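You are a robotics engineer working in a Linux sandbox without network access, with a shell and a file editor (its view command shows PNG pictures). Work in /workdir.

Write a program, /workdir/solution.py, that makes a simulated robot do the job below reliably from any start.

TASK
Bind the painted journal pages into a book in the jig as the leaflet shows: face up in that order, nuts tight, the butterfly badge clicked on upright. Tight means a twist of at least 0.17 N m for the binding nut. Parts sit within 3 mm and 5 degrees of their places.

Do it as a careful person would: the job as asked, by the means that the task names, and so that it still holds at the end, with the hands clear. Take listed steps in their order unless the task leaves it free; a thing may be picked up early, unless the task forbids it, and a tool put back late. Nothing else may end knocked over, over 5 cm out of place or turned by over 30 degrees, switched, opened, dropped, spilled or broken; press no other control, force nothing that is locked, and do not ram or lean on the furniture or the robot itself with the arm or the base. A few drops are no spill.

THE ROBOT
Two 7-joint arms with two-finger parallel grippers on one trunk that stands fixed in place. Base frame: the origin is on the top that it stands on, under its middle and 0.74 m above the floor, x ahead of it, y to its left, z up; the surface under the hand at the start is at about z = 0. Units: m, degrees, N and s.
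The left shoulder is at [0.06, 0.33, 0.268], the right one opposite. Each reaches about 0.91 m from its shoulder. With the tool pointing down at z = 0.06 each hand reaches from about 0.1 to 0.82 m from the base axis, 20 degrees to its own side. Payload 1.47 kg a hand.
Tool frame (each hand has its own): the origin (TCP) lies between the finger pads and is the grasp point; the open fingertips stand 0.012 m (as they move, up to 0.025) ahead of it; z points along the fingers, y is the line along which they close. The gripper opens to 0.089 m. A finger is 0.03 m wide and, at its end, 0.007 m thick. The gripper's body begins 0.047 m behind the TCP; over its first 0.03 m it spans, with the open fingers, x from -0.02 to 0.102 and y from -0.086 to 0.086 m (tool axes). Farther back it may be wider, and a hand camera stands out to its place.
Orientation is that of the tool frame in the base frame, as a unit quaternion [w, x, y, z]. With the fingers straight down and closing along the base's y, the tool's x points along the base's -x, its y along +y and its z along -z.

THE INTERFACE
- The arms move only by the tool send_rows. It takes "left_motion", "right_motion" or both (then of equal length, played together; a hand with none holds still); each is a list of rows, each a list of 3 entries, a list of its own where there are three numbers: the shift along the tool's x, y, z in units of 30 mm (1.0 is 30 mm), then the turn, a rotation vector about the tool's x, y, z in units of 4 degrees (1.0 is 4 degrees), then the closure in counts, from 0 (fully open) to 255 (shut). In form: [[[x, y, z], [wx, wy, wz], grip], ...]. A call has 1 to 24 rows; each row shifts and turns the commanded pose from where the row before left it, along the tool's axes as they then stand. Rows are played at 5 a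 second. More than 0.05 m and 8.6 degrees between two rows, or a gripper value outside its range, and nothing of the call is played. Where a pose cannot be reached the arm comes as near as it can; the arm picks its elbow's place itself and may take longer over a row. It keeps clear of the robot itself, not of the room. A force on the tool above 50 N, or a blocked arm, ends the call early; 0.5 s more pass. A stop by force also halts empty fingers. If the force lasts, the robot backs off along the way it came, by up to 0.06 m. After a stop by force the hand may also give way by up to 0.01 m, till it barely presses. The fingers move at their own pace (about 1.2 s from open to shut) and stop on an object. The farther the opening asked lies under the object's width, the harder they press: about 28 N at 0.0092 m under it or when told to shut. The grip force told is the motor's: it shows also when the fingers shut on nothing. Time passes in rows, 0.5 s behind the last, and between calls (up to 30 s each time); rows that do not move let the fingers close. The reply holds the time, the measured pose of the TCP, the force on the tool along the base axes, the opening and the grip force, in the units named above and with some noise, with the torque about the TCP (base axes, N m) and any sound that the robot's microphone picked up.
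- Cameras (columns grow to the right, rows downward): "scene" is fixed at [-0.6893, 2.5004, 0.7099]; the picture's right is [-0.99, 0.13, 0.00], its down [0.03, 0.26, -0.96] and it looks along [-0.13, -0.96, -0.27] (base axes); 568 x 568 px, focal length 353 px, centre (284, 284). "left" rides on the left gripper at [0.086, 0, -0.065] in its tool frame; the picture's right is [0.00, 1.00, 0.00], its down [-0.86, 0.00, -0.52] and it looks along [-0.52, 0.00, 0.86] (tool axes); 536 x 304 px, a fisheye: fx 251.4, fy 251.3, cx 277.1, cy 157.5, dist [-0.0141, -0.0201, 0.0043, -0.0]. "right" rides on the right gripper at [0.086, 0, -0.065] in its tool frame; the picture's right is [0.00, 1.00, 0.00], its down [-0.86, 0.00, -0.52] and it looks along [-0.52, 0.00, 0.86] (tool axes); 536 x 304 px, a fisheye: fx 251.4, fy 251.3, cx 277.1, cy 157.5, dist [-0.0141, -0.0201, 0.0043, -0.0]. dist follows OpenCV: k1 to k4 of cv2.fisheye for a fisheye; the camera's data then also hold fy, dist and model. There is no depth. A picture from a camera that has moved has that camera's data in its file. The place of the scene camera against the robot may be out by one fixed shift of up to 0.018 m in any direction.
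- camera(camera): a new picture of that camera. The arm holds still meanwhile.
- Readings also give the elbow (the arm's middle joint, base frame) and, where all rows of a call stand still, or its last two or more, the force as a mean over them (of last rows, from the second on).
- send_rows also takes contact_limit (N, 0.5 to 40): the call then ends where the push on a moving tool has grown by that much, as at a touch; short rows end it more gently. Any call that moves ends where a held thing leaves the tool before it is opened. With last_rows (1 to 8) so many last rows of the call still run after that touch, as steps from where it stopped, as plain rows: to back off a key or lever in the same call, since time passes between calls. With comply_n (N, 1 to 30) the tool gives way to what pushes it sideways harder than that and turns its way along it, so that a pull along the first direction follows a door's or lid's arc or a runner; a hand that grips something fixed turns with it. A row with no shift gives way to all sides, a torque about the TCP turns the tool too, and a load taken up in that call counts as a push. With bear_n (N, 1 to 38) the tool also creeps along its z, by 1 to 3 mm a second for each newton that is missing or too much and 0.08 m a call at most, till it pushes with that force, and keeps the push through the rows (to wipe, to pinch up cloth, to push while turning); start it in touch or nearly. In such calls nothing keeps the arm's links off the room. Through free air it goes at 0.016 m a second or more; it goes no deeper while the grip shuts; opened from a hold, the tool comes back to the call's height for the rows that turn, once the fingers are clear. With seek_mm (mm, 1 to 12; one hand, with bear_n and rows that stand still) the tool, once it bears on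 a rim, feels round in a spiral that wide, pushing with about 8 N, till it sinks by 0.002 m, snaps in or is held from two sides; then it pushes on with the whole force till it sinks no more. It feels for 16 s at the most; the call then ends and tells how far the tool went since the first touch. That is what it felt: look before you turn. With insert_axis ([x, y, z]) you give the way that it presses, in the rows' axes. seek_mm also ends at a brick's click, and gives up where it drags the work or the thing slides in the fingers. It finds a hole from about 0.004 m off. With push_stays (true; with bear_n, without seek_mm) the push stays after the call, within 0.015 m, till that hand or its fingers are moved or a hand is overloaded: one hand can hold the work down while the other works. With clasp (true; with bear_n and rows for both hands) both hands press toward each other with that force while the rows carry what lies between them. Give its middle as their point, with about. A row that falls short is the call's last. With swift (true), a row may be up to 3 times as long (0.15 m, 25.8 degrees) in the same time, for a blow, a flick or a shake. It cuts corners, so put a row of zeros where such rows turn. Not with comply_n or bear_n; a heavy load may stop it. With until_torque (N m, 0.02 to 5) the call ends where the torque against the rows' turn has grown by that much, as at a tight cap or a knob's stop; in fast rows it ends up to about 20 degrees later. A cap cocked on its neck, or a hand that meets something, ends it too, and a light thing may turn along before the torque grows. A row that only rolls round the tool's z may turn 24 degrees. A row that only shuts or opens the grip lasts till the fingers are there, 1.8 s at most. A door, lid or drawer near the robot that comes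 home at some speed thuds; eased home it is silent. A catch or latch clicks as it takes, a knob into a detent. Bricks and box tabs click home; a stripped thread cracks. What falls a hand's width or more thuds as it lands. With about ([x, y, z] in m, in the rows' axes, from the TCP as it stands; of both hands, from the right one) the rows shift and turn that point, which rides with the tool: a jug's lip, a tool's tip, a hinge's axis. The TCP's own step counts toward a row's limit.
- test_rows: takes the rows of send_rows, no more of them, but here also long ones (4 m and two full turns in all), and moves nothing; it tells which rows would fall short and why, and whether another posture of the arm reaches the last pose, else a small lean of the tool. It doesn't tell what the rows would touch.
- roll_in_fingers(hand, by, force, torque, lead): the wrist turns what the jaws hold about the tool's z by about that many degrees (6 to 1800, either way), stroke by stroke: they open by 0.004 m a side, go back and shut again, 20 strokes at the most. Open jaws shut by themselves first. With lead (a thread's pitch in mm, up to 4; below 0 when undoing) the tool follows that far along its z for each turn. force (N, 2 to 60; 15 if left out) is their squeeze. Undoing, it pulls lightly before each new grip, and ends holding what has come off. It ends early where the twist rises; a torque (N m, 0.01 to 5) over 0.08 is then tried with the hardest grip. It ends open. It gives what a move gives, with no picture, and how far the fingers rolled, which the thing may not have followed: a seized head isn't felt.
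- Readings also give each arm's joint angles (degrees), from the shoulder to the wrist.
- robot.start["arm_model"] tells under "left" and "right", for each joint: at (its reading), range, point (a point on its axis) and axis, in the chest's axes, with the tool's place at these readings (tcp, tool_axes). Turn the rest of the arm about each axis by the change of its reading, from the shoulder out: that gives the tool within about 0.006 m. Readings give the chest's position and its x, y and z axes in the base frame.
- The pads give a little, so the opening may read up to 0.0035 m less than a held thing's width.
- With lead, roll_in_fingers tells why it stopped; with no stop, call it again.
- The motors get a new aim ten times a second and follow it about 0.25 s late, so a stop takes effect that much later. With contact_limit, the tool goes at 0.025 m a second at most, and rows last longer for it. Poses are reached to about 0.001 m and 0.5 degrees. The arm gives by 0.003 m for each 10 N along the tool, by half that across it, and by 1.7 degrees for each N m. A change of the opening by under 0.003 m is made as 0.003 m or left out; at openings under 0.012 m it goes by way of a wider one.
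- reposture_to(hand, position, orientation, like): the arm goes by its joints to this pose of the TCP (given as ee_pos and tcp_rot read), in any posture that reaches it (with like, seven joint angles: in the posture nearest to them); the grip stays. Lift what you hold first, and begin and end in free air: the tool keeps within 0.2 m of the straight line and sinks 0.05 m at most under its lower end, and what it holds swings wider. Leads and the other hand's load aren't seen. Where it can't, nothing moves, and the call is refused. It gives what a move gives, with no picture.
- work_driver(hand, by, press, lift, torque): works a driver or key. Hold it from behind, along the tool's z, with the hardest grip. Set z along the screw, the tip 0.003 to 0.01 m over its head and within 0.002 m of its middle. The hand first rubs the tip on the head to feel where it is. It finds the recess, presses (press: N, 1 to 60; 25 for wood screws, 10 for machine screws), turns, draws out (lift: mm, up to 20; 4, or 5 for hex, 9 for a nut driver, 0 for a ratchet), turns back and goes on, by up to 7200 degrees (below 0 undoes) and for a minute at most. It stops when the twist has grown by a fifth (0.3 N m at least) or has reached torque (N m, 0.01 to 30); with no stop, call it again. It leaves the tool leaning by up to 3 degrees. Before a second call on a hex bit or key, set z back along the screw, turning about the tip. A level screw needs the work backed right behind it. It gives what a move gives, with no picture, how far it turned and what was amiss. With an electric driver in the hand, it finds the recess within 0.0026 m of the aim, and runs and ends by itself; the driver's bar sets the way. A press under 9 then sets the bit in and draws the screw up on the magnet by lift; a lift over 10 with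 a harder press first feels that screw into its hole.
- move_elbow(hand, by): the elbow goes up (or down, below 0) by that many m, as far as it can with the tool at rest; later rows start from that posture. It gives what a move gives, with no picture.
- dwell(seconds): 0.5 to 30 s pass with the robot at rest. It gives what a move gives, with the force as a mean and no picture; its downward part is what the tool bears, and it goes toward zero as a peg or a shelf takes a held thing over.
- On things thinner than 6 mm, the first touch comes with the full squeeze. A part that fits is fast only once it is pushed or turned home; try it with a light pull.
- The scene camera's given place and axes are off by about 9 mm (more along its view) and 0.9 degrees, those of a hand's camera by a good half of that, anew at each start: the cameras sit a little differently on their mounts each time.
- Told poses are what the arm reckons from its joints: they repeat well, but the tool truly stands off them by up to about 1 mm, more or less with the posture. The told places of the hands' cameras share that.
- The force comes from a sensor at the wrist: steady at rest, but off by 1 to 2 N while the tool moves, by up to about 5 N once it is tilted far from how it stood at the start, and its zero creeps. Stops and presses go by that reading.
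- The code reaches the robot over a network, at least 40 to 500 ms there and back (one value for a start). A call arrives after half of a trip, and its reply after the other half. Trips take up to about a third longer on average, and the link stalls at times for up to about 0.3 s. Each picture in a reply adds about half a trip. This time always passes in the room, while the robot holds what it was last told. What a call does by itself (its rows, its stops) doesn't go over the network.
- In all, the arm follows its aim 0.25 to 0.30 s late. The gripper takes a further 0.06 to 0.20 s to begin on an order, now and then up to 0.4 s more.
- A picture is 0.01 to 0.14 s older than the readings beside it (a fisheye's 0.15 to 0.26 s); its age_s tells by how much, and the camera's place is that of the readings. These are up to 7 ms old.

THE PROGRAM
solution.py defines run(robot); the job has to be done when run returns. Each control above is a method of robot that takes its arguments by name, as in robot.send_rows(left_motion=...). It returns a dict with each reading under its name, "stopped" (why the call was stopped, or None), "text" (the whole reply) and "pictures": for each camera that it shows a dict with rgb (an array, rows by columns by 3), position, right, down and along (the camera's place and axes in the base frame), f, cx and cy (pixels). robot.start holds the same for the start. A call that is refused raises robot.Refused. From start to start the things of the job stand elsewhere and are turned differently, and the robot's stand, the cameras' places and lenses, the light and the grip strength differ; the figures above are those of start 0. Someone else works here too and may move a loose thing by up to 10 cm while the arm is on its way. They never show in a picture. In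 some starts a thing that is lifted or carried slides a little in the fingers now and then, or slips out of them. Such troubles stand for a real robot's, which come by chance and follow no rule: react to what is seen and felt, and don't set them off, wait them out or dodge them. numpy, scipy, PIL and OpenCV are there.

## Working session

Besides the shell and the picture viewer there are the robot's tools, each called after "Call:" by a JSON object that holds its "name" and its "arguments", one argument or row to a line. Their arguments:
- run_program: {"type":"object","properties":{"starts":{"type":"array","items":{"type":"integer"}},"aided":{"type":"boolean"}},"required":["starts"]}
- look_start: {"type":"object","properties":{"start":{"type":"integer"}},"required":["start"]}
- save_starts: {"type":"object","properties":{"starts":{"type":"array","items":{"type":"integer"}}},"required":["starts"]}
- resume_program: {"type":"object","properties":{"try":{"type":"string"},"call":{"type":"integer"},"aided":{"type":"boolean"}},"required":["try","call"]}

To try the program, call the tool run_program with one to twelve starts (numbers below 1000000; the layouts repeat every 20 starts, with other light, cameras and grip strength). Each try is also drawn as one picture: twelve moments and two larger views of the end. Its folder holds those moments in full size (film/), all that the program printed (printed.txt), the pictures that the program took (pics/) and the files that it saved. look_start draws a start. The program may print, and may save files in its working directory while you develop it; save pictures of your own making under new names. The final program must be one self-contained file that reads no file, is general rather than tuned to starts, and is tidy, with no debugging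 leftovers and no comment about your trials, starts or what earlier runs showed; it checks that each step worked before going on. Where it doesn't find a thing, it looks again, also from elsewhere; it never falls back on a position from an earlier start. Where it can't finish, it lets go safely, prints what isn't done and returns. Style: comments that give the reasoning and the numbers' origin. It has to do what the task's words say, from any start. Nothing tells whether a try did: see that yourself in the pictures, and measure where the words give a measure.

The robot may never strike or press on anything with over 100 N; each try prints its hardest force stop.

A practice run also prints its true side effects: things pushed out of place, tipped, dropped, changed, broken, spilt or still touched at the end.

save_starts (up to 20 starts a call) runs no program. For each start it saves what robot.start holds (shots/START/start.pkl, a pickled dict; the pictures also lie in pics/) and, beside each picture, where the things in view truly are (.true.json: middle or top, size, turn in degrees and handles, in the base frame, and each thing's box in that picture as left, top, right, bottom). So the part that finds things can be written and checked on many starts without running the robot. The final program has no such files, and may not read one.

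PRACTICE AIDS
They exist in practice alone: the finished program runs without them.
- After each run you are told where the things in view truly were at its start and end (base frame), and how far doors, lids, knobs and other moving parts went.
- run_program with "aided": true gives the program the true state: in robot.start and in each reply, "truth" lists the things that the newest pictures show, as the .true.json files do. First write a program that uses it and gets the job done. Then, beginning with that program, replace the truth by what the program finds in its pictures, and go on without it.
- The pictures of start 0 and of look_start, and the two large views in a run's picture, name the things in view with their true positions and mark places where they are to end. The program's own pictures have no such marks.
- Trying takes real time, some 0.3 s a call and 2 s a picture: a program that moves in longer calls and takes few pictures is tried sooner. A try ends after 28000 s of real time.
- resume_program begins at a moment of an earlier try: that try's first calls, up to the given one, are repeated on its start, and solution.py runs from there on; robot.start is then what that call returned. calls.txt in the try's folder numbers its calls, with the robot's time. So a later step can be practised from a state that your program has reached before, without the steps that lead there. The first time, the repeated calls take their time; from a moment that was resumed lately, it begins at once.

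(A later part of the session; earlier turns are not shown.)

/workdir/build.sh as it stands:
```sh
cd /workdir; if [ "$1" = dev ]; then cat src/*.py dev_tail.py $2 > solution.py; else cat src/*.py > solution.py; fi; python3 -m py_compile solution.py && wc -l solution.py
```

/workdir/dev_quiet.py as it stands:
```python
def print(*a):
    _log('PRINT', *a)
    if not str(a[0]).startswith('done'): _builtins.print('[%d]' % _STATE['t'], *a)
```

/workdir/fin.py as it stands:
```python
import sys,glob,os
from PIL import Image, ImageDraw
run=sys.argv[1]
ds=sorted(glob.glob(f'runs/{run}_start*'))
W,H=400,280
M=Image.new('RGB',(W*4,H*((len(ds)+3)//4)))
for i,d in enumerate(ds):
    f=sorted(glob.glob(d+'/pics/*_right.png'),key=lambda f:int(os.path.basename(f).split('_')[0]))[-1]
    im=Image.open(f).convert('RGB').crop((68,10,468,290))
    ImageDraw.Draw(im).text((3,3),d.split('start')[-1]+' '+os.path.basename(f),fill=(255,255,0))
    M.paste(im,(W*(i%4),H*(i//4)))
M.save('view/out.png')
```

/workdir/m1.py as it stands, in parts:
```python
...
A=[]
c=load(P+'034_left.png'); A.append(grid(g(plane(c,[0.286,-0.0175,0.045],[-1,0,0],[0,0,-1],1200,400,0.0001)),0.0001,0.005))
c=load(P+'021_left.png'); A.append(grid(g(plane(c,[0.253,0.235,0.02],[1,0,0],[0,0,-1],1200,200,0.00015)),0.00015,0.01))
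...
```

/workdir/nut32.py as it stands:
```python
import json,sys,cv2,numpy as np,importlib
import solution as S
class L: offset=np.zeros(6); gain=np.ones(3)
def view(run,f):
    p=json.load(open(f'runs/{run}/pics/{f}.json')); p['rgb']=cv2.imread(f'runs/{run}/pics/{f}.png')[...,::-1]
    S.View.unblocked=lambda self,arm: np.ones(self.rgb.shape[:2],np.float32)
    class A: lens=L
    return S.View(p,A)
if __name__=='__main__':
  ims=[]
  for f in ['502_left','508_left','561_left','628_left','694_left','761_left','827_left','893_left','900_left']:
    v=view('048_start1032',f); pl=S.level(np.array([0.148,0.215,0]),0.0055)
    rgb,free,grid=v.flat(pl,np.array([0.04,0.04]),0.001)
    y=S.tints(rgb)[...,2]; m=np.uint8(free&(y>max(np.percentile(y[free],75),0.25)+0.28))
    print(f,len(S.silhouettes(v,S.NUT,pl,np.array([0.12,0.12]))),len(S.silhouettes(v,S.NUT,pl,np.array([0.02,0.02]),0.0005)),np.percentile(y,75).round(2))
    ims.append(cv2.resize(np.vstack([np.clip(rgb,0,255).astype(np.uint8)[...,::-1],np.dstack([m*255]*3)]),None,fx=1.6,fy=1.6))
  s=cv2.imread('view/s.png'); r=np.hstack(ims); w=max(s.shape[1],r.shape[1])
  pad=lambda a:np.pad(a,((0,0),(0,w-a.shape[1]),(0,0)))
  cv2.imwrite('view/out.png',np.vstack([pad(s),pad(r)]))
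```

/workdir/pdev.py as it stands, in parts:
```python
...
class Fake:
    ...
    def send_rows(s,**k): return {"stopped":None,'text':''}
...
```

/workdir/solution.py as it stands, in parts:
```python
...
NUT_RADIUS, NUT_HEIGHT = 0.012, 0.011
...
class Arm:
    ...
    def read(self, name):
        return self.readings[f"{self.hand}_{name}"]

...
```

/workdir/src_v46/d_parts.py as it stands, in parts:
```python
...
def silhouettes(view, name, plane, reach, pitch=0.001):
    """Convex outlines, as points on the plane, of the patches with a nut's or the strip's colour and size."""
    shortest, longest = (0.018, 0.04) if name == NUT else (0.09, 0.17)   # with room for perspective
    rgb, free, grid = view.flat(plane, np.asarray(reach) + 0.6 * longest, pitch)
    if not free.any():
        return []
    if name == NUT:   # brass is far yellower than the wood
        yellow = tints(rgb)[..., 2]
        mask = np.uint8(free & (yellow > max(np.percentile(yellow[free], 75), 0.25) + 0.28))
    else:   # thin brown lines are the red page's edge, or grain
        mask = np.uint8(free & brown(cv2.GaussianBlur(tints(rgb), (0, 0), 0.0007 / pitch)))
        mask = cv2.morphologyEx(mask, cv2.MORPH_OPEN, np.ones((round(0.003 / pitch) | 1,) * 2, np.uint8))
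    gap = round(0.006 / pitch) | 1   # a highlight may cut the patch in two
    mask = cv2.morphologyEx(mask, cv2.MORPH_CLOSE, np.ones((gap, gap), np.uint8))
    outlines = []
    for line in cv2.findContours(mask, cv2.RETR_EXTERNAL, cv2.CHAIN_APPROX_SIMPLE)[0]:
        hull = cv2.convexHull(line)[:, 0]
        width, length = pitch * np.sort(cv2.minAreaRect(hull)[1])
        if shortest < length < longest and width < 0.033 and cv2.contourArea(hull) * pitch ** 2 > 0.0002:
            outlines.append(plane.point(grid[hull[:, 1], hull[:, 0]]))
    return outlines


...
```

View /workdir/view/out.png

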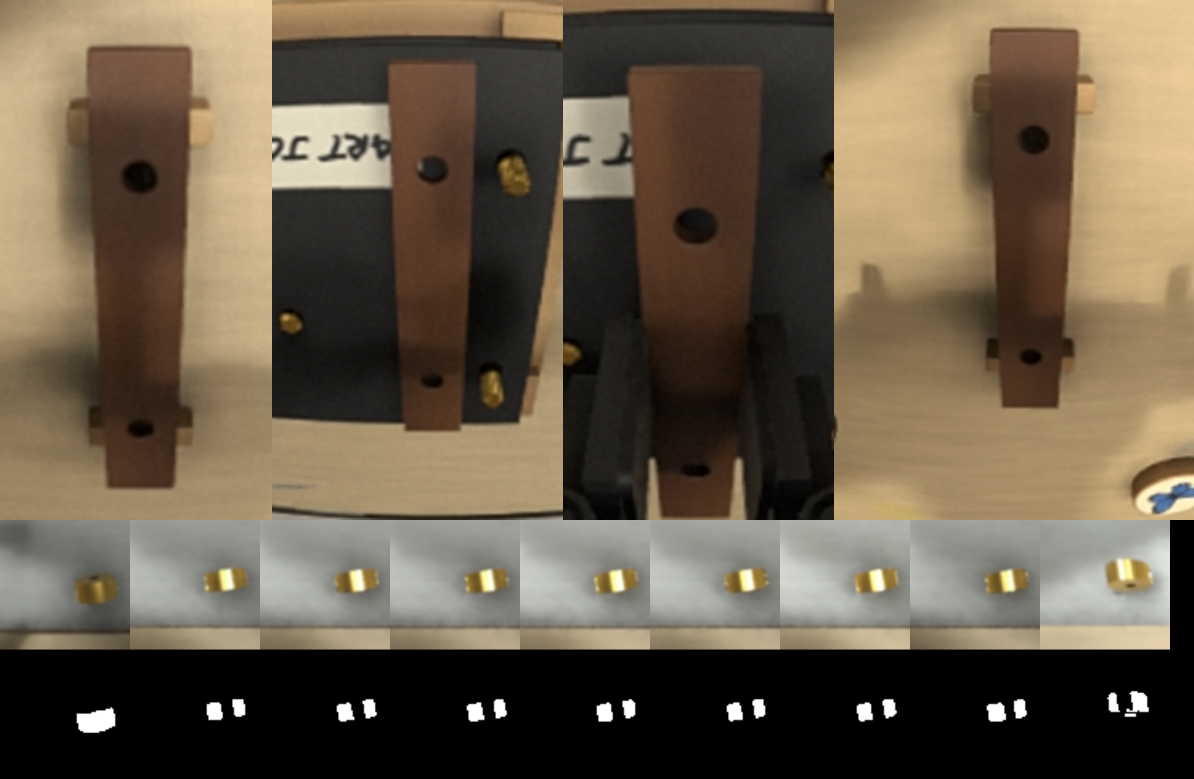

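```bash
cd /workdir && python3 - <<'E'
f='src/d_parts.py'; s=open(f).read()
old="""        mask = np.uint8(free & (yellow > max(np.percentile(yellow[free], 75), 0.25) + 0.28))
"""
new="""        mask = np.uint8(free & (yellow > max(np.percentile(yellow[free], 75), 0.25) + 0.28))
        # Its rim may mirror a lamp in a white band that is up to half as wide as the nut.
        between = cv2.morphologyEx(mask, cv2.MORPH_CLOSE, np.ones((round(NUT_RADIUS / pitch) | 1,) * 2, np.uint8))
        mask |= between & (rgb[..., 1] > 230)
"""
assert old in s; s=s.replace(old,new)
old="   # a highlight may cut the patch in two\n"
assert old in s; s=s.replace(old,"   # a fainter sheen may cut the patch in two as well\n")
open(f,'w').write(s)
E
sh build.sh && python3 nut32.py; cp solution.py solution_v47.py
ls runs/048_start1024/pics | grep png | sed 's/_left.png/L/;s/_right.png/R/;s/_scene.png/S/' | awk '$1+0>430' | tr '\n' ' '; echo; awk '$1>=430 && $1<=500 {printf "%s:%s:%s ", $1,$2,substr($4,1,6)}' runs/048_start1024/calls.txt; echo; grep -n "def holds" -A8 solution.py; grep -n "def grip_width" -A8 solution.py;  grep -n "def grasp_from_above" -A22 solution.py
```

```text
2208 solution.py
502_left 1 1 0.07
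508_left 1 1 0.08
561_left 1 1 0.07
628_left 1 1 0.08
694_left 1 1 0.08
761_left 1 1 0.07
827_left 1 1 0.07
893_left 1 1 0.09
900_left 1 1 0.17
433R 441R 457R 475R 481R 495R 501R 510L 516L 522L 539L 545L 554L 569R 609R 616R 629R 635R 641R 647R 656R 667R 706R 712R 720R 732R 749R 
430:723.8:send_r 431:725.1:dwell 432:725.4:camera 433:728.0:send_r 434:729.5:repost 435:729.8:test_r 436:731.4:send_r 437:732.7:dwell 438:733.0:camera 439:735.1:send_r 440:737.0:send_r 441:738.6:send_r 442:740.4:send_r 443:742.2:send_r 444:744.5:dwell 445:746.0:send_r 446:747.4:repost 447:747.7:test_r 448:749.1:send_r 449:751.4:send_r 450:752.7:dwell 451:752.9:camera 452:754.5:send_r 453:755.6:repost 454:755.9:test_r 455:757.3:send_r 456:758.6:dwell 457:758.8:camera 458:760.6:send_r 459:763.3:repost 460:763.6:test_r 461:764.6:send_r 462:767.8:repost 463:768.1:test_r 464:769.5:send_r 465:770.8:dwell 466:771.1:camera 467:773.0:send_r 468:774.3:repost 469:774.5:test_r 470:776.1:send_r 471:777.4:dwell 472:777.7:camera 473:780.8:send_r 474:785.7:repost 475:786.0:test_r 476:787.6:send_r 477:788.9:dwell 478:789.2:camera 479:791.4:send_r 480:793.2:send_r 481:794.8:send_r 482:796.6:send_r 483:798.8:send_r 484:800.2:send_r 485:802.6:send_r 486:804.1:send_r 487:805.5:send_r 488:807.1:send_r 489:809.6:repost 490:809.9:test_r 491:811.3:send_r 492:813.1:send_r 493:814.4:dwell 494:814.7:camera 495:817.5:send_r 496:819.0:repost 497:819.3:test_r 498:821.0:send_r 499:822.3:dwell 500:822.6:camera 
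421:    def holds(self, least, most):
422-        return least < self.read("grip_width") < most
423-
424-    def picture(self):
425-        self.call("dwell", seconds=0.5)   # a picture is up to 0.26 s old: be at rest by then
426-        return View(self.call("camera", camera=self.hand)["pictures"][self.hand], self)
427-
428-    # Planning
429-    def room_to_spare(self, q):
1475:def grip_width(name):
1476-    """The least and most that the opening reads on a part. The pads give a little; a sheet that lies askew
1477-    between them reads up to 1.6 mm more, and two sheets 2.5 mm more."""
1478-    if name in SHEETS:
1479-        return SHEETS[name][1] - 0.0015, SHEETS[name][1] + 0.002
1480-    return SMALL_PARTS[name][0] - 0.0035, SMALL_PARTS[name][0] + 0.002
1481-
1482-
1483-def grasp_from_above(part, yaw, lean=0, aside=0.0, higher=0.0):
1483:def grasp_from_above(part, yaw, lean=0, aside=0.0, higher=0.0):
1484-    """The open hand round a small part, or None if the pads would not cover its middle.
1485-
1486-    lean tips the hand about its closing line; aside and higher take it off the part's middle.
1487-    """
1488-    (width, height), axes = SMALL_PARTS[part.name], turn(Z, yaw)
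1489-    # The tips' lower corner ends a little above the underside of a part that lies flat.
1490-    rise = min(0.002, height / 4) - height / 2 + 0.015 * abs(np.sin(np.radians(lean))) + higher
1491-    if part.name == STRIP:   # the hand goes with its slope, and down to its lower long edge
1492-        length = part.frame.R[:, 0]
1493-        axes = axes @ turn(Y, -np.degrees(np.arctan(length[2] / (length @ axes[:, 0]))))
1494-        rise -= abs(part.frame.R[2, 1]) * width / 2
1495-    R, offset = axes @ turn(Y, lean) @ DOWN, axes @ [aside, 0, rise]
1496-    if part.name != STRIP and (abs(offset @ R[:, 0]) > 0.013 or offset @ R[:, 2] < 0.0003):
1497-        return None
1498-    return Pose(part.middle() + offset - tip_reach(width) * R[:, 2], R, width + 0.016)
1499-
1500-
1501-# ---------------------------------------------------------------------------------------------
1502-# The job
1503-# ---------------------------------------------------------------------------------------------
1504-TRIES = 8
1505-CARRY_HEIGHT = 0.10    # of the TCP with a small part: its underside then passes 12 mm over the posts
```

```bash
cd /workdir && cat > solution.py <<'E'
def run(robot):
    s = robot.start
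    print({k: s[k] for k in ("time", "right_ee_pos", "right_tcp_rot", "right_grip_width", "right_gripper_force", "right_force", "stopped")})
    for rows in ([[[0, 0, 0], [0, 0, 0], 255]], [[[0, 0, -0.3], [0, 0, 0], 255]], [[[0, 0, -0.5], [0, 0, 0], 255]] * 4):
        s = robot.send_rows(right_motion=rows)
        print({k: s[k] for k in ("time", "right_ee_pos", "right_grip_width", "right_gripper_force", "right_force", "stopped")})
E
```

```text
(no output)
```

Call:
{"name": "resume_program", "arguments": {
  "try": "048_start1024",
  "call": 441
}}

```text
start 1024: the program ran to its end; ended at 742 s after 3 calls; force stops 0; side effects: none; picture: runs/050_start1024/film.png
truly, at the start (base frame, m): red painted page middle [0.253, -0.355, 0.03], turned -86.0 degrees; yellow butterfly page middle [0.409, 0.315, 0.03], turned -93.0 degrees; teal painted page middle [0.253, 0.315, 0.03], turned -88.0 degrees; white intention page middle [0.409, 0.16, 0.03], turned -95.0 degrees; front cover middle [0.409, -0.355, 0.033], turned -87.0 degrees; spine strip middle [0.266, -0.19, 0.022], turned -90.0 degrees; binding nut middle [0.269, 0.133, 0.015], turned -150.0 degrees; binding nut middle [0.17, 0.291, 0.011], turned 131.0 degrees; butterfly badge middle [0.396, -0.051, 0.015], turned 42.0 degrees; back cover middle [0.286, -0.02, 0.044], turned -90.0 degrees; binding leaflet middle [0.598, -0.02, 0.133], turned -90.0 degrees; binding board middle [0.331, -0.02, 0.018], turned -90.0 degrees
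truly, at the end (base frame, m): red painted page middle [0.287, -0.02, 0.033], turned -90.0 degrees; yellow butterfly page middle [0.287, -0.02, 0.036], turned -90.0 degrees; teal painted page middle [0.287, -0.02, 0.038], turned -90.0 degrees; white intention page middle [0.286, -0.02, 0.04], turned -90.0 degrees; front cover middle [0.286, -0.02, 0.045], turned -90.0 degrees; spine strip middle [0.287, 0.032, 0.047], turned -90.0 degrees; binding nut middle [0.274, 0.141, 0.015], turned -150.0 degrees; binding nut middle [0.17, 0.291, 0.011], turned 131.0 degrees; butterfly badge middle [0.396, -0.051, 0.015], turned 42.0 degrees; back cover middle [0.286, -0.02, 0.044], turned -90.0 degrees; binding board middle [0.331, -0.02, 0.018], turned -90.0 degrees; yellow brush cloth middle [0.311, 0.527, 0.021], its own corners [[0.232, 0.443, 0.004], [0.315, 0.508, 0.001], [0.359, 0.613, 0.001], [0.201, 0.515, 0.001]], 23% lying open; binding leaflet middle [0.598, -0.02, 0.133], turned -90.0 degrees; small green canvas middle [0.591, 0.47, 0.009], turned -176.0 degrees
{'time': 738.6, 'right_ee_pos': [0.2696, 0.1328, 0.036], 'right_tcp_rot': [0.0, 0.259, 0.966, 0.001], 'right_grip_width': 0.0242, 'right_gripper_force': 27.7, 'right_force': [0.4, 0.6, 0.3], 'stopped': None}
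{'time': 739.6, 'right_ee_pos': [0.2696, 0.1328, 0.036], 'right_grip_width': 0.0242, 'right_gripper_force': 28.3, 'right_force': [0.4, 0.7, 0.3], 'stopped': None}
{'time': 740.6, 'right_ee_pos': [0.2699, 0.1329, 0.0446], 'right_grip_width': 0.0242, 'right_gripper_force': 28.2, 'right_force': [0.2, -0.1, -0.3], 'stopped': None}
{'time': 742.2, 'right_ee_pos': [0.2694, 0.1323, 0.1054], 'right_grip_width': 0.0, 'right_gripper_force': 11.3, 'right_force': [0.6, 0.2, 0.0], 'stopped': 'stopped in row 4 (right hand): the held thing left the tool; the commanded pose is now the measured one'}
```

```bash
cd /workdir && sh build.sh && cmp solution.py solution_v47.py && echo restored
```

```text
2208 solution.py
restored
```

```bash
cd /workdir && cmp solution.py solution_v47.py && rm -rf src_v47 && cp -r src src_v47; awk 'length>120' solution.py | wc -l
```

```text
0
```

Call:
{"name": "run_program", "arguments": {
  "starts": [1032,1036,1037,1038,1039,1040,1041,1042,1043,1044,1045,1046],
  "aided": false
}}

```text
start 1032: the program ran to its end; ended at 1035 s after 563 calls; force stops 0; side effects: none; picture: runs/051_start1032/film.png
truly, at the start (base frame, m): red painted page middle [0.253, -0.355, 0.03], turned -86.0 degrees; yellow butterfly page middle [0.409, 0.315, 0.03], turned -93.0 degrees; teal painted page middle [0.253, 0.315, 0.03], turned -88.0 degrees; white intention page middle [0.409, 0.16, 0.03], turned -95.0 degrees; front cover middle [0.409, -0.355, 0.033], turned -87.0 degrees; spine strip middle [0.266, -0.19, 0.022], turned -90.0 degrees; binding nut middle [0.215, 0.154, 0.015], turned -41.0 degrees; binding nut middle [0.105, 0.234, 0.006], turned 154.0 degrees; butterfly badge middle [0.436, -0.169, 0.015], turned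 162.0 degrees; back cover middle [0.286, -0.02, 0.044], turned -90.0 degrees; binding leaflet middle [0.598, -0.02, 0.133], turned -90.0 degrees; binding board middle [0.331, -0.02, 0.018], turned -90.0 degrees
truly, at the end (base frame, m): red painted page middle [0.286, -0.02, 0.033], turned -90.0 degrees; yellow butterfly page middle [0.287, -0.02, 0.036], turned -90.0 degrees; front cover middle [0.287, -0.02, 0.045], turned -90.0 degrees; spine strip middle [0.287, 0.032, 0.047], turned -90.0 degrees; binding nut middle [0.323, 0.033, 0.055], turned -56.0 degrees; binding nut middle [0.251, 0.033, 0.055], turned 142.0 degrees; butterfly badge middle [0.302, -0.03, 0.05], turned -90.0 degrees; yellow brush cloth middle [0.311, 0.527, 0.021], its own corners [[0.232, 0.443, 0.004], [0.315, 0.508, 0.001], [0.359, 0.613, 0.001], [0.201, 0.515, 0.001]], 23% lying open; small blue canvas middle [0.591, -0.53, 0.009], turned -86.0 degrees; small green canvas middle [0.591, 0.47, 0.009], turned -176.0 degrees
done: find the jig and the parts
done: lay the red page on the posts
done: lay the yellow page on the posts
done: lay the teal page on the posts
done: lay the white page on the posts
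done: lay the front cover on the posts
done: lay the spine strip on the posts
done: tighten the far nut
done: tighten the near nut
done: click the badge on

start 1036: the program ran to its end; ended at 1136 s after 553 calls; force stops 0; side effects: none; picture: runs/051_start1036/film.png
truly, at the start (base frame, m): red painted page middle [0.253, -0.355, 0.03], turned -86.0 degrees; yellow butterfly page middle [0.409, 0.315, 0.03], turned -93.0 degrees; teal painted page middle [0.253, 0.315, 0.03], turned -88.0 degrees; white intention page middle [0.409, 0.16, 0.03], turned -95.0 degrees; front cover middle [0.409, -0.355, 0.033], turned -87.0 degrees; spine strip middle [0.266, -0.19, 0.022], turned -90.0 degrees; binding nut middle [0.183, -0.043, 0.015], turned 58.0 degrees; binding nut middle [0.165, 0.352, 0.01], turned -69.0 degrees; butterfly badge middle [0.43, -0.015, 0.015], turned 98.0 degrees; binding leaflet middle [0.598, -0.02, 0.133], turned -90.0 degrees; back cover middle [0.286, -0.02, 0.044], turned -90.0 degrees; binding board middle [0.331, -0.02, 0.018], turned -90.0 degrees
truly, at the end (base frame, m): front cover middle [0.286, -0.019, 0.045], turned -90.0 degrees; spine strip middle [0.286, 0.033, 0.047], turned -90.0 degrees; binding nut middle [0.323, 0.033, 0.055], turned 44.0 degrees; binding nut middle [0.251, 0.033, 0.055], turned -82.0 degrees; butterfly badge middle [0.301, -0.029, 0.05], turned -89.0 degrees; yellow brush cloth middle [0.311, 0.527, 0.021], its own corners [[0.232, 0.443, 0.004], [0.315, 0.508, 0.001], [0.359, 0.613, 0.001], [0.201, 0.515, 0.001]], 23% lying open; small blue canvas middle [0.591, -0.53, 0.009], turned -86.0 degrees; small green canvas middle [0.591, 0.47, 0.009], turned -176.0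 degrees
done: find the jig and the parts
done: lay the red page on the posts
done: lay the yellow page on the posts
done: lay the teal page on the posts
done: lay the white page on the posts
done: lay the front cover on the posts
done: lay the spine strip on the posts
done: tighten the far nut
done: tighten the near nut
done: click the badge on

start 1037: the program ran to its end; ended at 1124 s after 537 calls; force stops 0; side effects: none; picture: runs/051_start1037/film.png
truly, at the start (base frame, m): red painted page middle [0.253, -0.305, 0.03], turned -86.0 degrees; yellow butterfly page middle [0.409, 0.365, 0.03], turned -93.0 degrees; teal painted page middle [0.253, 0.365, 0.03], turned -88.0 degrees; white intention page middle [0.409, 0.21, 0.03], turned -95.0 degrees; front cover middle [0.409, -0.305, 0.033], turned -87.0 degrees; spine strip middle [0.266, -0.14, 0.022], turned -90.0 degrees; binding nut middle [0.184, 0.098, 0.015], turned 64.0 degrees; binding nut middle [0.289, 0.181, 0.015], turned -15.0 degrees; butterfly badge middle [0.413, 0.011, 0.015], turned 55.0 degrees; binding leaflet middle [0.598, 0.03, 0.133], turned -90.0 degrees; back cover middle [0.286, 0.03, 0.044], turned -90.0 degrees; binding board middle [0.331, 0.03, 0.018], turned -90.0 degrees
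truly, at the end (base frame, m): front cover middle [0.286, 0.031, 0.045], turned -90.0 degrees; spine strip middle [0.286, 0.083, 0.047], turned -90.0 degrees; binding nut middle [0.322, 0.083, 0.055], turned 49.0 degrees; binding nut middle [0.25, 0.083, 0.055], turned -33.0 degrees; butterfly badge middle [0.301, 0.021, 0.05], turned -90.0 degrees; yellow brush cloth middle [0.311, 0.577, 0.021], its own corners [[0.232, 0.493, 0.004], [0.315, 0.558, 0.001], [0.359, 0.663, 0.001], [0.201, 0.565, 0.001]], 23% lying open; small green canvas middle [0.591, 0.52, 0.009], turned -176.0 degrees; small blue canvas middle [0.591, -0.48, 0.009], turned -86.0 degrees
done: find the jig and the parts
done: lay the red page on the posts
done: lay the yellow page on the posts
done: lay the teal page on the posts
done: lay the white page on the posts
done: lay the front cover on the posts
done: lay the spine strip on the posts
done: tighten the far nut
done: tighten the near nut
done: click the badge on

start 1038: the program ran to its end; ended at 1125 s after 589 calls; force stops 0; side effects: none; picture: runs/051_start1038/film.png
truly, at the start (base frame, m): red painted page middle [0.203, -0.405, 0.03], turned -86.0 degrees; yellow butterfly page middle [0.359, 0.265, 0.03], turned -93.0 degrees; teal painted page middle [0.203, 0.265, 0.03], turned -88.0 degrees; white intention page middle [0.359, 0.11, 0.03], turned -95.0 degrees; front cover middle [0.359, -0.405, 0.033], turned -87.0 degrees; spine strip middle [0.216, -0.24, 0.022], turned -90.0 degrees; binding nut middle [0.118, -0.01, 0.011], turned -101.0 degrees; binding nut middle [0.176, -0.167, 0.015], turned 167.0 degrees; butterfly badge middle [0.407, -0.212, 0.015], turned -9.0 degrees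; binding leaflet middle [0.548, -0.07, 0.133], turned -90.0 degrees; back cover middle [0.236, -0.07, 0.044], turned -90.0 degrees; binding board middle [0.281, -0.07, 0.018], turned -90.0 degrees; small blue canvas middle [0.541, -0.58, 0.009], turned -86.0 degrees
truly, at the end (base frame, m): front cover middle [0.236, -0.07, 0.045], turned -90.0 degrees; spine strip middle [0.236, -0.017, 0.047], turned -90.0 degrees; binding nut middle [0.2, -0.017, 0.055], turned -112.0 degrees; binding nut middle [0.272, -0.017, 0.055], turned 154.0 degrees; butterfly badge middle [0.251, -0.08, 0.05], turned -90.0 degrees; yellow brush cloth middle [0.261, 0.477, 0.021], its own corners [[0.182, 0.393, 0.004], [0.266, 0.458, 0.001], [0.309, 0.563, 0.001], [0.151, 0.465, 0.001]], 23% lying open; small blue canvas middle [0.541, -0.58, 0.009], turned -86.0 degrees; small green canvas middle [0.541, 0.42, 0.009], turned -176.0 degrees
done: find the jig and the parts
done: lay the red page on the posts
done: lay the yellow page on the posts
done: lay the teal page on the posts
done: lay the white page on the posts
done: lay the front cover on the posts
done: lay the spine strip on the posts
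done: tighten the far nut
  the nut no longer shows where it was
done: tighten the near nut
done: click the badge on

start 1039: the program ran to its end; ended at 1140 s after 574 calls; force stops 0; side effects: none; picture: runs/051_start1039/film.png
truly, at the start (base frame, m): red painted page middle [0.253, -0.355, 0.03], turned -86.0 degrees; yellow butterfly page middle [0.409, 0.315, 0.03], turned -93.0 degrees; teal painted page middle [0.253, 0.315, 0.03], turned -88.0 degrees; white intention page middle [0.409, 0.16, 0.03], turned -95.0 degrees; front cover middle [0.409, -0.355, 0.033], turned -87.0 degrees; spine strip middle [0.266, -0.19, 0.022], turned -90.0 degrees; binding nut middle [0.167, 0.354, 0.011], turned -143.0 degrees; butterfly badge middle [0.462, 0.031, 0.015], turned -9.0 degrees; binding leaflet middle [0.598, -0.02, 0.133], turned -90.0 degrees; binding board middle [0.331, -0.02, 0.018], turned -90.0 degrees; back cover middle [0.286, -0.02, 0.044], turned -90.0 degrees; small blue canvas middle [0.591, -0.53, 0.009], turned -86.0 degrees
truly, at the end (base frame, m): red painted page middle [0.287, -0.019, 0.033], turned -90.0 degrees; yellow butterfly page middle [0.287, -0.019, 0.036], turned -90.0 degrees; front cover middle [0.286, -0.019, 0.045], turned -90.0 degrees; spine strip middle [0.287, 0.033, 0.047], turned -90.0 degrees; binding nut middle [0.323, 0.033, 0.055], turned -176.0 degrees; binding nut middle [0.251, 0.033, 0.055], turned 109.0 degrees; butterfly badge middle [0.301, -0.029, 0.05], turned -90.0 degrees; yellow brush cloth middle [0.311, 0.527, 0.021], its own corners [[0.232, 0.443, 0.004], [0.315, 0.508, 0.001], [0.359, 0.613, 0.001], [0.201, 0.515, 0.001]], 23% lying open; small blue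 canvas middle [0.591, -0.53, 0.009], turned -86.0 degrees; small green canvas middle [0.591, 0.47, 0.009], turned -176.0 degrees
done: find the jig and the parts
done: lay the red page on the posts
done: lay the yellow page on the posts
done: lay the teal page on the posts
done: lay the white page on the posts
done: lay the front cover on the posts
done: lay the spine strip on the posts
done: tighten the far nut
done: tighten the near nut
done: click the badge on

start 1040: the program ran to its end; ended at 1081 s after 564 calls; force stops 0; side effects: none; picture: runs/051_start1040/film.png
truly, at the start (base frame, m): red painted page middle [0.253, -0.405, 0.03], turned -86.0 degrees; yellow butterfly page middle [0.409, 0.265, 0.03], turned -93.0 degrees; teal painted page middle [0.253, 0.265, 0.03], turned -88.0 degrees; white intention page middle [0.409, 0.11, 0.03], turned -95.0 degrees; front cover middle [0.409, -0.405, 0.033], turned -87.0 degrees; spine strip middle [0.266, -0.24, 0.022], turned -90.0 degrees; binding nut middle [0.219, 0.174, 0.015], turned -76.0 degrees; binding nut middle [0.273, 0.188, 0.015], turned -111.0 degrees; butterfly badge middle [0.395, 0.022, 0.015], turned -145.0 degrees; back cover middle [0.286, -0.07, 0.044], turned -90.0 degrees; binding leaflet middle [0.598, -0.07, 0.133], turned -90.0 degrees; binding board middle [0.331, -0.07, 0.018], turned -90.0 degrees
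truly, at the end (base frame, m): front cover middle [0.287, -0.069, 0.045], turned -90.0 degrees; spine strip middle [0.287, -0.017, 0.047], turned -90.0 degrees; binding nut middle [0.251, -0.017, 0.055], turned -94.0 degrees; butterfly badge middle [0.302, -0.079, 0.05], turned -90.0 degrees; yellow brush cloth middle [0.311, 0.477, 0.021], its own corners [[0.232, 0.393, 0.004], [0.315, 0.458, 0.001], [0.359, 0.563, 0.001], [0.201, 0.465, 0.001]], 23% lying open; small blue canvas middle [0.591, -0.58, 0.009], turned -86.0 degrees
done: find the jig and the parts
done: lay the red page on the posts
done: lay the yellow page on the posts
done: lay the teal page on the posts
  the right hand did not get where it was sent: stopped in row 3 (right hand): the held thing left the tool; the commanded pose is now the measured one
done: lay the white page on the posts
done: lay the front cover on the posts
done: lay the spine strip on the posts
done: tighten the far nut
done: tighten the near nut
done: click the badge on

start 1041: the program ran to its end; ended at 1292 s after 609 calls; force stops 0; side effects: none; picture: runs/051_start1041/film.png
truly, at the start (base frame, m): red painted page middle [0.253, -0.255, 0.03], turned -86.0 degrees; yellow butterfly page middle [0.409, 0.415, 0.03], turned -93.0 degrees; teal painted page middle [0.253, 0.415, 0.03], turned -88.0 degrees; white intention page middle [0.409, 0.26, 0.03], turned -95.0 degrees; front cover middle [0.409, -0.255, 0.033], turned -87.0 degrees; spine strip middle [0.266, -0.09, 0.022], turned -90.0 degrees; binding nut middle [0.053, 0.114, 0.006], turned 139.0 degrees; binding nut middle [0.166, 0.392, 0.01], turned 24.0 degrees; butterfly badge middle [0.437, -0.029, 0.015], turned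 5.0 degrees; back cover middle [0.286, 0.08, 0.044], turned -90.0 degrees; binding leaflet middle [0.598, 0.08, 0.133], turned -90.0 degrees; binding board middle [0.331, 0.08, 0.018], turned -90.0 degrees; small blue canvas middle [0.591, -0.43, 0.009], turned -86.0 degrees
truly, at the end (base frame, m): red painted page middle [0.286, 0.081, 0.033], turned -90.0 degrees; yellow butterfly page middle [0.287, 0.081, 0.036], turned -90.0 degrees; teal painted page middle [0.287, 0.081, 0.038], turned -90.0 degrees; white intention page middle [0.287, 0.081, 0.041], turned -90.0 degrees; front cover middle [0.287, 0.081, 0.045], turned -90.0 degrees; spine strip middle [0.286, 0.134, 0.047], turned -90.0 degrees; binding nut middle [0.323, 0.133, 0.055], turned 122.0 degrees; binding nut middle [0.251, 0.133, 0.055], turned 87.0 degrees; butterfly badge middle [0.302, 0.071, 0.05], turned -91.0 degrees; yellow brush cloth middle [0.311, 0.627, 0.021], its own corners [[0.232, 0.543, 0.004], [0.315, 0.608, 0.001], [0.359, 0.713, 0.001], [0.201, 0.615, 0.001]], 23% lying open; small green canvas middle [0.591, 0.57, 0.009], turned -176.0 degrees
done: find the jig and the parts
done: lay the red page on the posts
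done: lay the yellow page on the posts
done: lay the teal page on the posts
done: lay the white page on the posts
done: lay the front cover on the posts
done: lay the spine strip on the posts
done: tighten the far nut
  the nut no longer shows where it was
done: tighten the near nut
done: click the badge on

start 1042: the program ran to its end; ended at 1133 s after 627 calls; force stops 0; side effects: none; picture: runs/051_start1042/film.png
truly, at the start (base frame, m): red painted page middle [0.253, -0.355, 0.03], turned -86.0 degrees; yellow butterfly page middle [0.409, 0.315, 0.03], turned -93.0 degrees; teal painted page middle [0.253, 0.315, 0.03], turned -88.0 degrees; white intention page middle [0.409, 0.16, 0.03], turned -95.0 degrees; front cover middle [0.409, -0.355, 0.033], turned -87.0 degrees; spine strip middle [0.266, -0.19, 0.022], turned -90.0 degrees; binding nut middle [0.161, 0.113, 0.006], turned 108.0 degrees; binding nut middle [0.277, -0.138, 0.015], turned 68.0 degrees; butterfly badge middle [0.412, -0.127, 0.015], turned 84.0 degrees; back cover middle [0.286, -0.02, 0.044], turned -90.0 degrees; binding leaflet middle [0.598, -0.02, 0.133], turned -90.0 degrees; binding board middle [0.331, -0.02, 0.018], turned -90.0 degrees; small blue canvas middle [0.591, -0.53, 0.009], turned -86.0 degrees
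truly, at the end (base frame, m): red painted page middle [0.286, -0.019, 0.033], turned -90.0 degrees; yellow butterfly page middle [0.286, -0.019, 0.036], turned -90.0 degrees; teal painted page middle [0.286, -0.019, 0.038], turned -91.0 degrees; white intention page middle [0.286, -0.019, 0.041], turned -91.0 degrees; front cover middle [0.285, -0.019, 0.045], turned -91.0 degrees; spine strip middle [0.286, 0.033, 0.047], turned -91.0 degrees; binding nut middle [0.322, 0.033, 0.055], turned 93.0 degrees; binding nut middle [0.25, 0.033, 0.055], turned 56.0 degrees; butterfly badge middle [0.3, -0.029, 0.05], turned -90.0 degrees; yellow brush cloth middle [0.311, 0.527, 0.021], its own corners [[0.232, 0.443, 0.004], [0.315, 0.508, 0.001], [0.359, 0.613, 0.001], [0.201, 0.515, 0.001]], 23% lying open; small blue canvas middle [0.591, -0.53, 0.009], turned -86.0 degrees; small green canvas middle [0.591, 0.47, 0.009], turned -176.0 degrees
done: find the jig and the parts
done: lay the red page on the posts
done: lay the yellow page on the posts
done: lay the teal page on the posts
done: lay the white page on the posts
done: lay the front cover on the posts
done: lay the spine strip on the posts
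done: tighten the far nut
  the right hand did not get where it was sent: stopped in row 6 (right hand): the held thing left the tool; the commanded pose is now the measured one
done: tighten the near nut
done: click the badge on

start 1043: the program ran to its end; ended at 1263 s after 583 calls; force stops 0; side effects: none; picture: runs/051_start1043/film.png
truly, at the start (base frame, m): red painted page middle [0.253, -0.255, 0.03], turned -86.0 degrees; yellow butterfly page middle [0.409, 0.415, 0.03], turned -93.0 degrees; teal painted page middle [0.253, 0.415, 0.03], turned -88.0 degrees; white intention page middle [0.409, 0.26, 0.03], turned -95.0 degrees; front cover middle [0.409, -0.255, 0.033], turned -87.0 degrees; spine strip middle [0.266, -0.09, 0.022], turned -90.0 degrees; binding nut middle [0.181, 0.238, 0.015], turned 100.0 degrees; binding nut middle [0.163, 0.426, 0.006], turned -33.0 degrees; butterfly badge middle [0.426, 0.031, 0.015], turned 6.0 degrees; back cover middle [0.286, 0.08, 0.044], turned -90.0 degrees; binding board middle [0.331, 0.08, 0.018], turned -90.0 degrees; binding leaflet middle [0.598, 0.08, 0.133], turned -90.0 degrees
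truly, at the end (base frame, m): red painted page middle [0.286, 0.08, 0.033], turned -90.0 degrees; yellow butterfly page middle [0.287, 0.08, 0.036], turned -90.0 degrees; teal painted page middle [0.287, 0.08, 0.038], turned -90.0 degrees; white intention page middle [0.287, 0.08, 0.041], turned -90.0 degrees; front cover middle [0.286, 0.08, 0.045], turned -90.0 degrees; spine strip middle [0.286, 0.133, 0.047], turned -90.0 degrees; binding nut middle [0.251, 0.133, 0.055], turned 84.0 degrees; binding nut middle [0.323, 0.133, 0.055], turned -51.0 degrees; butterfly badge middle [0.301, 0.07, 0.05], turned -90.0 degrees; yellow brush cloth middle [0.311, 0.627, 0.021], its own corners [[0.232, 0.543, 0.004], [0.315, 0.608, 0.001], [0.359, 0.713, 0.001], [0.201, 0.615, 0.001]], 23% lying open; small green canvas middle [0.591, 0.57, 0.009], turned -176.0 degrees; small blue canvas middle [0.591, -0.43, 0.009], turned -86.0 degrees
done: find the jig and the parts
done: lay the red page on the posts
done: lay the yellow page on the posts
done: lay the teal page on the posts
done: lay the white page on the posts
done: lay the front cover on the posts
done: lay the spine strip on the posts
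done: tighten the far nut
done: tighten the near nut
done: click the badge on

start 1044: the program ran to its end; ended at 1137 s after 560 calls; force stops 0; side effects: none; picture: runs/051_start1044/film.png
truly, at the start (base frame, m): red painted page middle [0.253, -0.355, 0.03], turned -86.0 degrees; yellow butterfly page middle [0.409, 0.315, 0.03], turned -93.0 degrees; teal painted page middle [0.253, 0.315, 0.03], turned -88.0 degrees; white intention page middle [0.409, 0.16, 0.03], turned -95.0 degrees; front cover middle [0.409, -0.355, 0.033], turned -87.0 degrees; spine strip middle [0.266, -0.19, 0.022], turned -90.0 degrees; binding nut middle [0.269, 0.133, 0.015], turned -150.0 degrees; binding nut middle [0.17, 0.291, 0.011], turned 131.0 degrees; butterfly badge middle [0.396, -0.051, 0.015], turned 42.0 degrees; back cover middle [0.286, -0.02, 0.044], turned -90.0 degrees; binding leaflet middle [0.598, -0.02, 0.133], turned -90.0 degrees; binding board middle [0.331, -0.02, 0.018], turned -90.0 degrees
truly, at the end (base frame, m): red painted page middle [0.286, -0.019, 0.033], turned -90.0 degrees; front cover middle [0.286, -0.02, 0.045], turned -90.0 degrees; spine strip middle [0.286, 0.033, 0.047], turned -90.0 degrees; binding nut middle [0.322, 0.033, 0.055], turned -165.0 degrees; binding nut middle [0.25, 0.033, 0.055], turned 119.0 degrees; butterfly badge middle [0.301, -0.03, 0.05], turned -89.0 degrees; yellow brush cloth middle [0.311, 0.527, 0.021], its own corners [[0.232, 0.443, 0.004], [0.315, 0.508, 0.001], [0.359, 0.613, 0.001], [0.201, 0.515, 0.001]], 23% lying open; small blue canvas middle [0.591, -0.53, 0.009], turned -86.0 degrees; small green canvas middle [0.591, 0.47, 0.009], turned -176.0 degrees
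done: find the jig and the parts
done: lay the red page on the posts
done: lay the yellow page on the posts
done: lay the teal page on the posts
done: lay the white page on the posts
done: lay the front cover on the posts
done: lay the spine strip on the posts
done: tighten the far nut
done: tighten the near nut
done: click the badge on

start 1045: the program ran to its end; ended at 986 s after 518 calls; force stops 0; side effects: none; picture: runs/051_start1045/film.png
truly, at the start (base frame, m): red painted page middle [0.203, -0.355, 0.03], turned -86.0 degrees; yellow butterfly page middle [0.359, 0.315, 0.03], turned -93.0 degrees; teal painted page middle [0.203, 0.315, 0.03], turned -88.0 degrees; white intention page middle [0.359, 0.16, 0.03], turned -95.0 degrees; front cover middle [0.359, -0.355, 0.033], turned -87.0 degrees; spine strip middle [0.216, -0.19, 0.022], turned -90.0 degrees; binding nut middle [0.14, 0.131, 0.015], turned 73.0 degrees; binding nut middle [0.235, 0.074, 0.015], turned 38.0 degrees; butterfly badge middle [0.384, -0.07, 0.015], turned -57.0 degrees; binding leaflet middle [0.548, -0.02, 0.133], turned -90.0 degrees; back cover middle [0.236, -0.02, 0.044], turned -90.0 degrees; binding board middle [0.281, -0.02, 0.018], turned -90.0 degrees; small blue canvas middle [0.541, -0.53, 0.009], turned -86.0 degrees
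truly, at the end (base frame, m): red painted page middle [0.236, -0.019, 0.033], turned -90.0 degrees; yellow butterfly page middle [0.236, -0.02, 0.036], turned -90.0 degrees; teal painted page middle [0.237, -0.019, 0.038], turned -90.0 degrees; white intention page middle [0.236, -0.019, 0.041], turned -90.0 degrees; front cover middle [0.236, -0.019, 0.045], turned -90.0 degrees; spine strip middle [0.237, 0.033, 0.047], turned -90.0 degrees; binding nut middle [0.201, 0.033, 0.055], turned 56.0 degrees; binding nut middle [0.273, 0.033, 0.055], turned 32.0 degrees; butterfly badge middle [0.251, -0.029, 0.05], turned -90.0 degrees; yellow brush cloth middle [0.261, 0.527, 0.021], its own corners [[0.182, 0.443, 0.004], [0.266, 0.508, 0.001], [0.309, 0.613, 0.001], [0.151, 0.515, 0.001]], 23% lying open; small blue canvas middle [0.541, -0.53, 0.009], turned -86.0 degrees; small green canvas middle [0.541, 0.47, 0.009], turned -176.0 degrees
done: find the jig and the parts
done: lay the red page on the posts
done: lay the yellow page on the posts
done: lay the teal page on the posts
done: lay the white page on the posts
done: lay the front cover on the posts
done: lay the spine strip on the posts
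done: tighten the far nut
done: tighten the near nut
done: click the badge on

start 1046: the program ran to its end; ended at 1215 s after 625 calls; force stops 0; side effects: none; picture: runs/051_start1046/film.png
truly, at the start (base frame, m): red painted page middle [0.253, -0.455, 0.03], turned -86.0 degrees; yellow butterfly page middle [0.409, 0.215, 0.03], turned -93.0 degrees; teal painted page middle [0.253, 0.215, 0.03], turned -88.0 degrees; white intention page middle [0.409, 0.06, 0.03], turned -95.0 degrees; front cover middle [0.409, -0.455, 0.033], turned -87.0 degrees; spine strip middle [0.266, -0.29, 0.022], turned -90.0 degrees; binding nut middle [0.134, -0.08, 0.006], turned -128.0 degrees; binding nut middle [0.166, 0.216, 0.01], turned 20.0 degrees; butterfly badge middle [0.409, -0.218, 0.015], turned -51.0 degrees; back cover middle [0.286, -0.12, 0.044], turned -90.0 degrees; binding board middle [0.331, -0.12, 0.018], turned -90.0 degrees; binding leaflet middle [0.602, -0.104, 0.133], turned -90.0 degrees; small blue canvas middle [0.591, -0.63, 0.009], turned -86.0 degrees
truly, at the end (base frame, m): red painted page middle [0.287, -0.119, 0.033], turned -90.0 degrees; yellow butterfly page middle [0.287, -0.12, 0.036], turned -90.0 degrees; teal painted page middle [0.287, -0.119, 0.038], turned -90.0 degrees; white intention page middle [0.287, -0.119, 0.041], turned -90.0 degrees; front cover middle [0.287, -0.119, 0.045], turned -90.0 degrees; spine strip middle [0.286, -0.067, 0.047], turned -90.0 degrees; binding nut middle [0.323, -0.067, 0.055], turned -151.0 degrees; binding nut middle [0.251, -0.067, 0.055], turned 1.0 degrees; butterfly badge middle [0.302, -0.129, 0.05], turned -90.0 degrees; yellow brush cloth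 middle [0.311, 0.427, 0.021], its own corners [[0.232, 0.343, 0.004], [0.316, 0.408, 0.001], [0.359, 0.513, 0.001], [0.201, 0.415, 0.001]], 23% lying open; small blue canvas middle [0.591, -0.63, 0.009], turned -86.0 degrees
done: find the jig and the parts
done: lay the red page on the posts
done: lay the yellow page on the posts
done: lay the teal page on the posts
done: lay the white page on the posts
done: lay the front cover on the posts
done: lay the spine strip on the posts
  the right hand did not get where it was sent: stopped in row 4 (right hand): the held thing left the tool; the commanded pose is now the measured one
done: tighten the far nut
done: tighten the near nut
done: click the badge on
```

```bash
cd /workdir && python3 fin.py 051 && python3 - <<'E'
import cv2,numpy as np,glob
m=cv2.imread('view/out.png'); m=cv2.resize(m,None,fx=.8,fy=.8,interpolation=cv2.INTER_AREA)
fs=sorted(glob.glob('runs/051_start1040/pics/*_right.png'))[-3:]
r=np.hstack([cv2.imread(f) for f in fs]); r=cv2.resize(r,(m.shape[1],int(r.shape[0]*m.shape[1]/r.shape[1])),interpolation=cv2.INTER_AREA)
cv2.imwrite('view/out.png',np.vstack([m,r]))
E
cmp solution.py runs/051_start1046/solution.py && echo "final file = tested file"
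```

```text
final file = tested file
```

View /workdir/view/out.png

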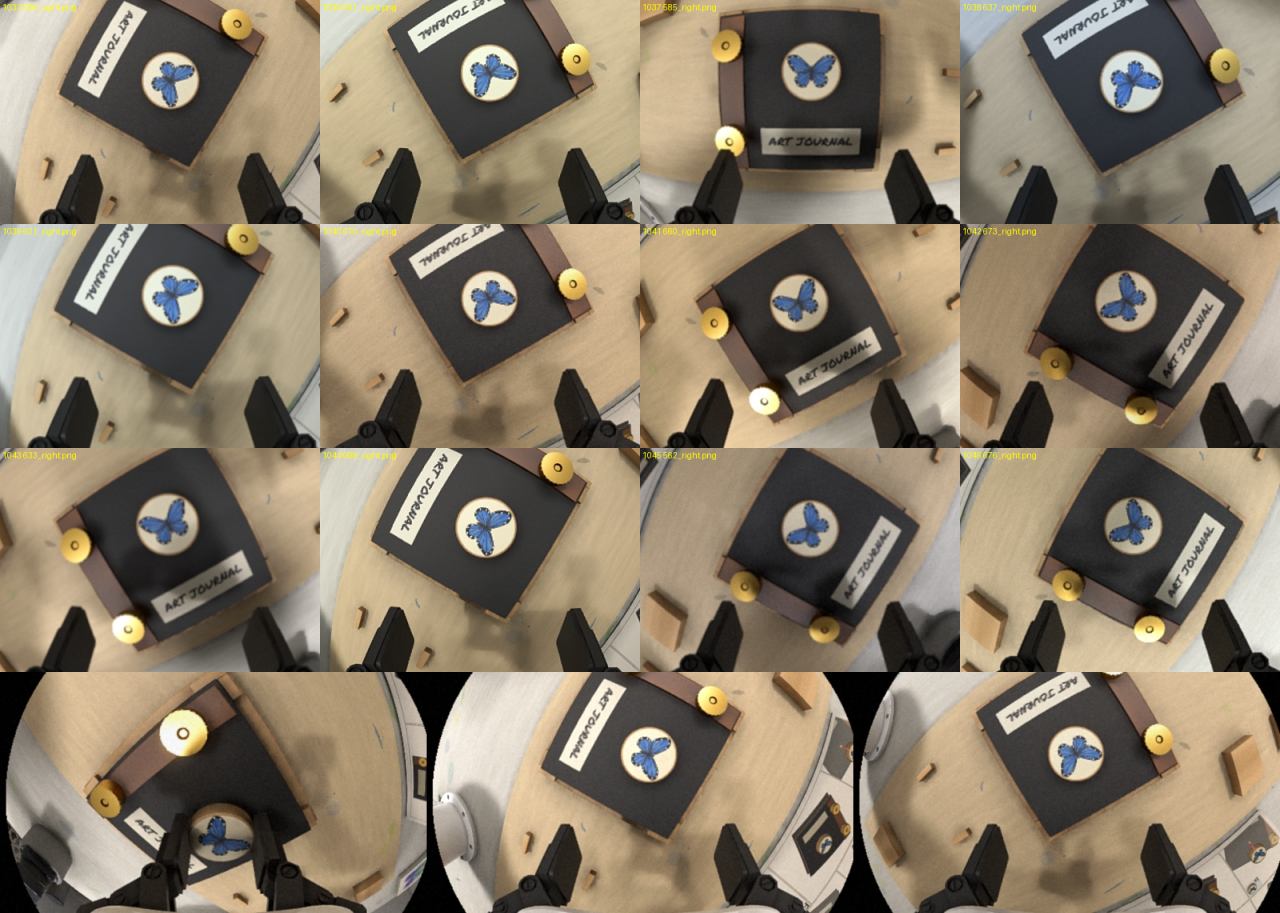

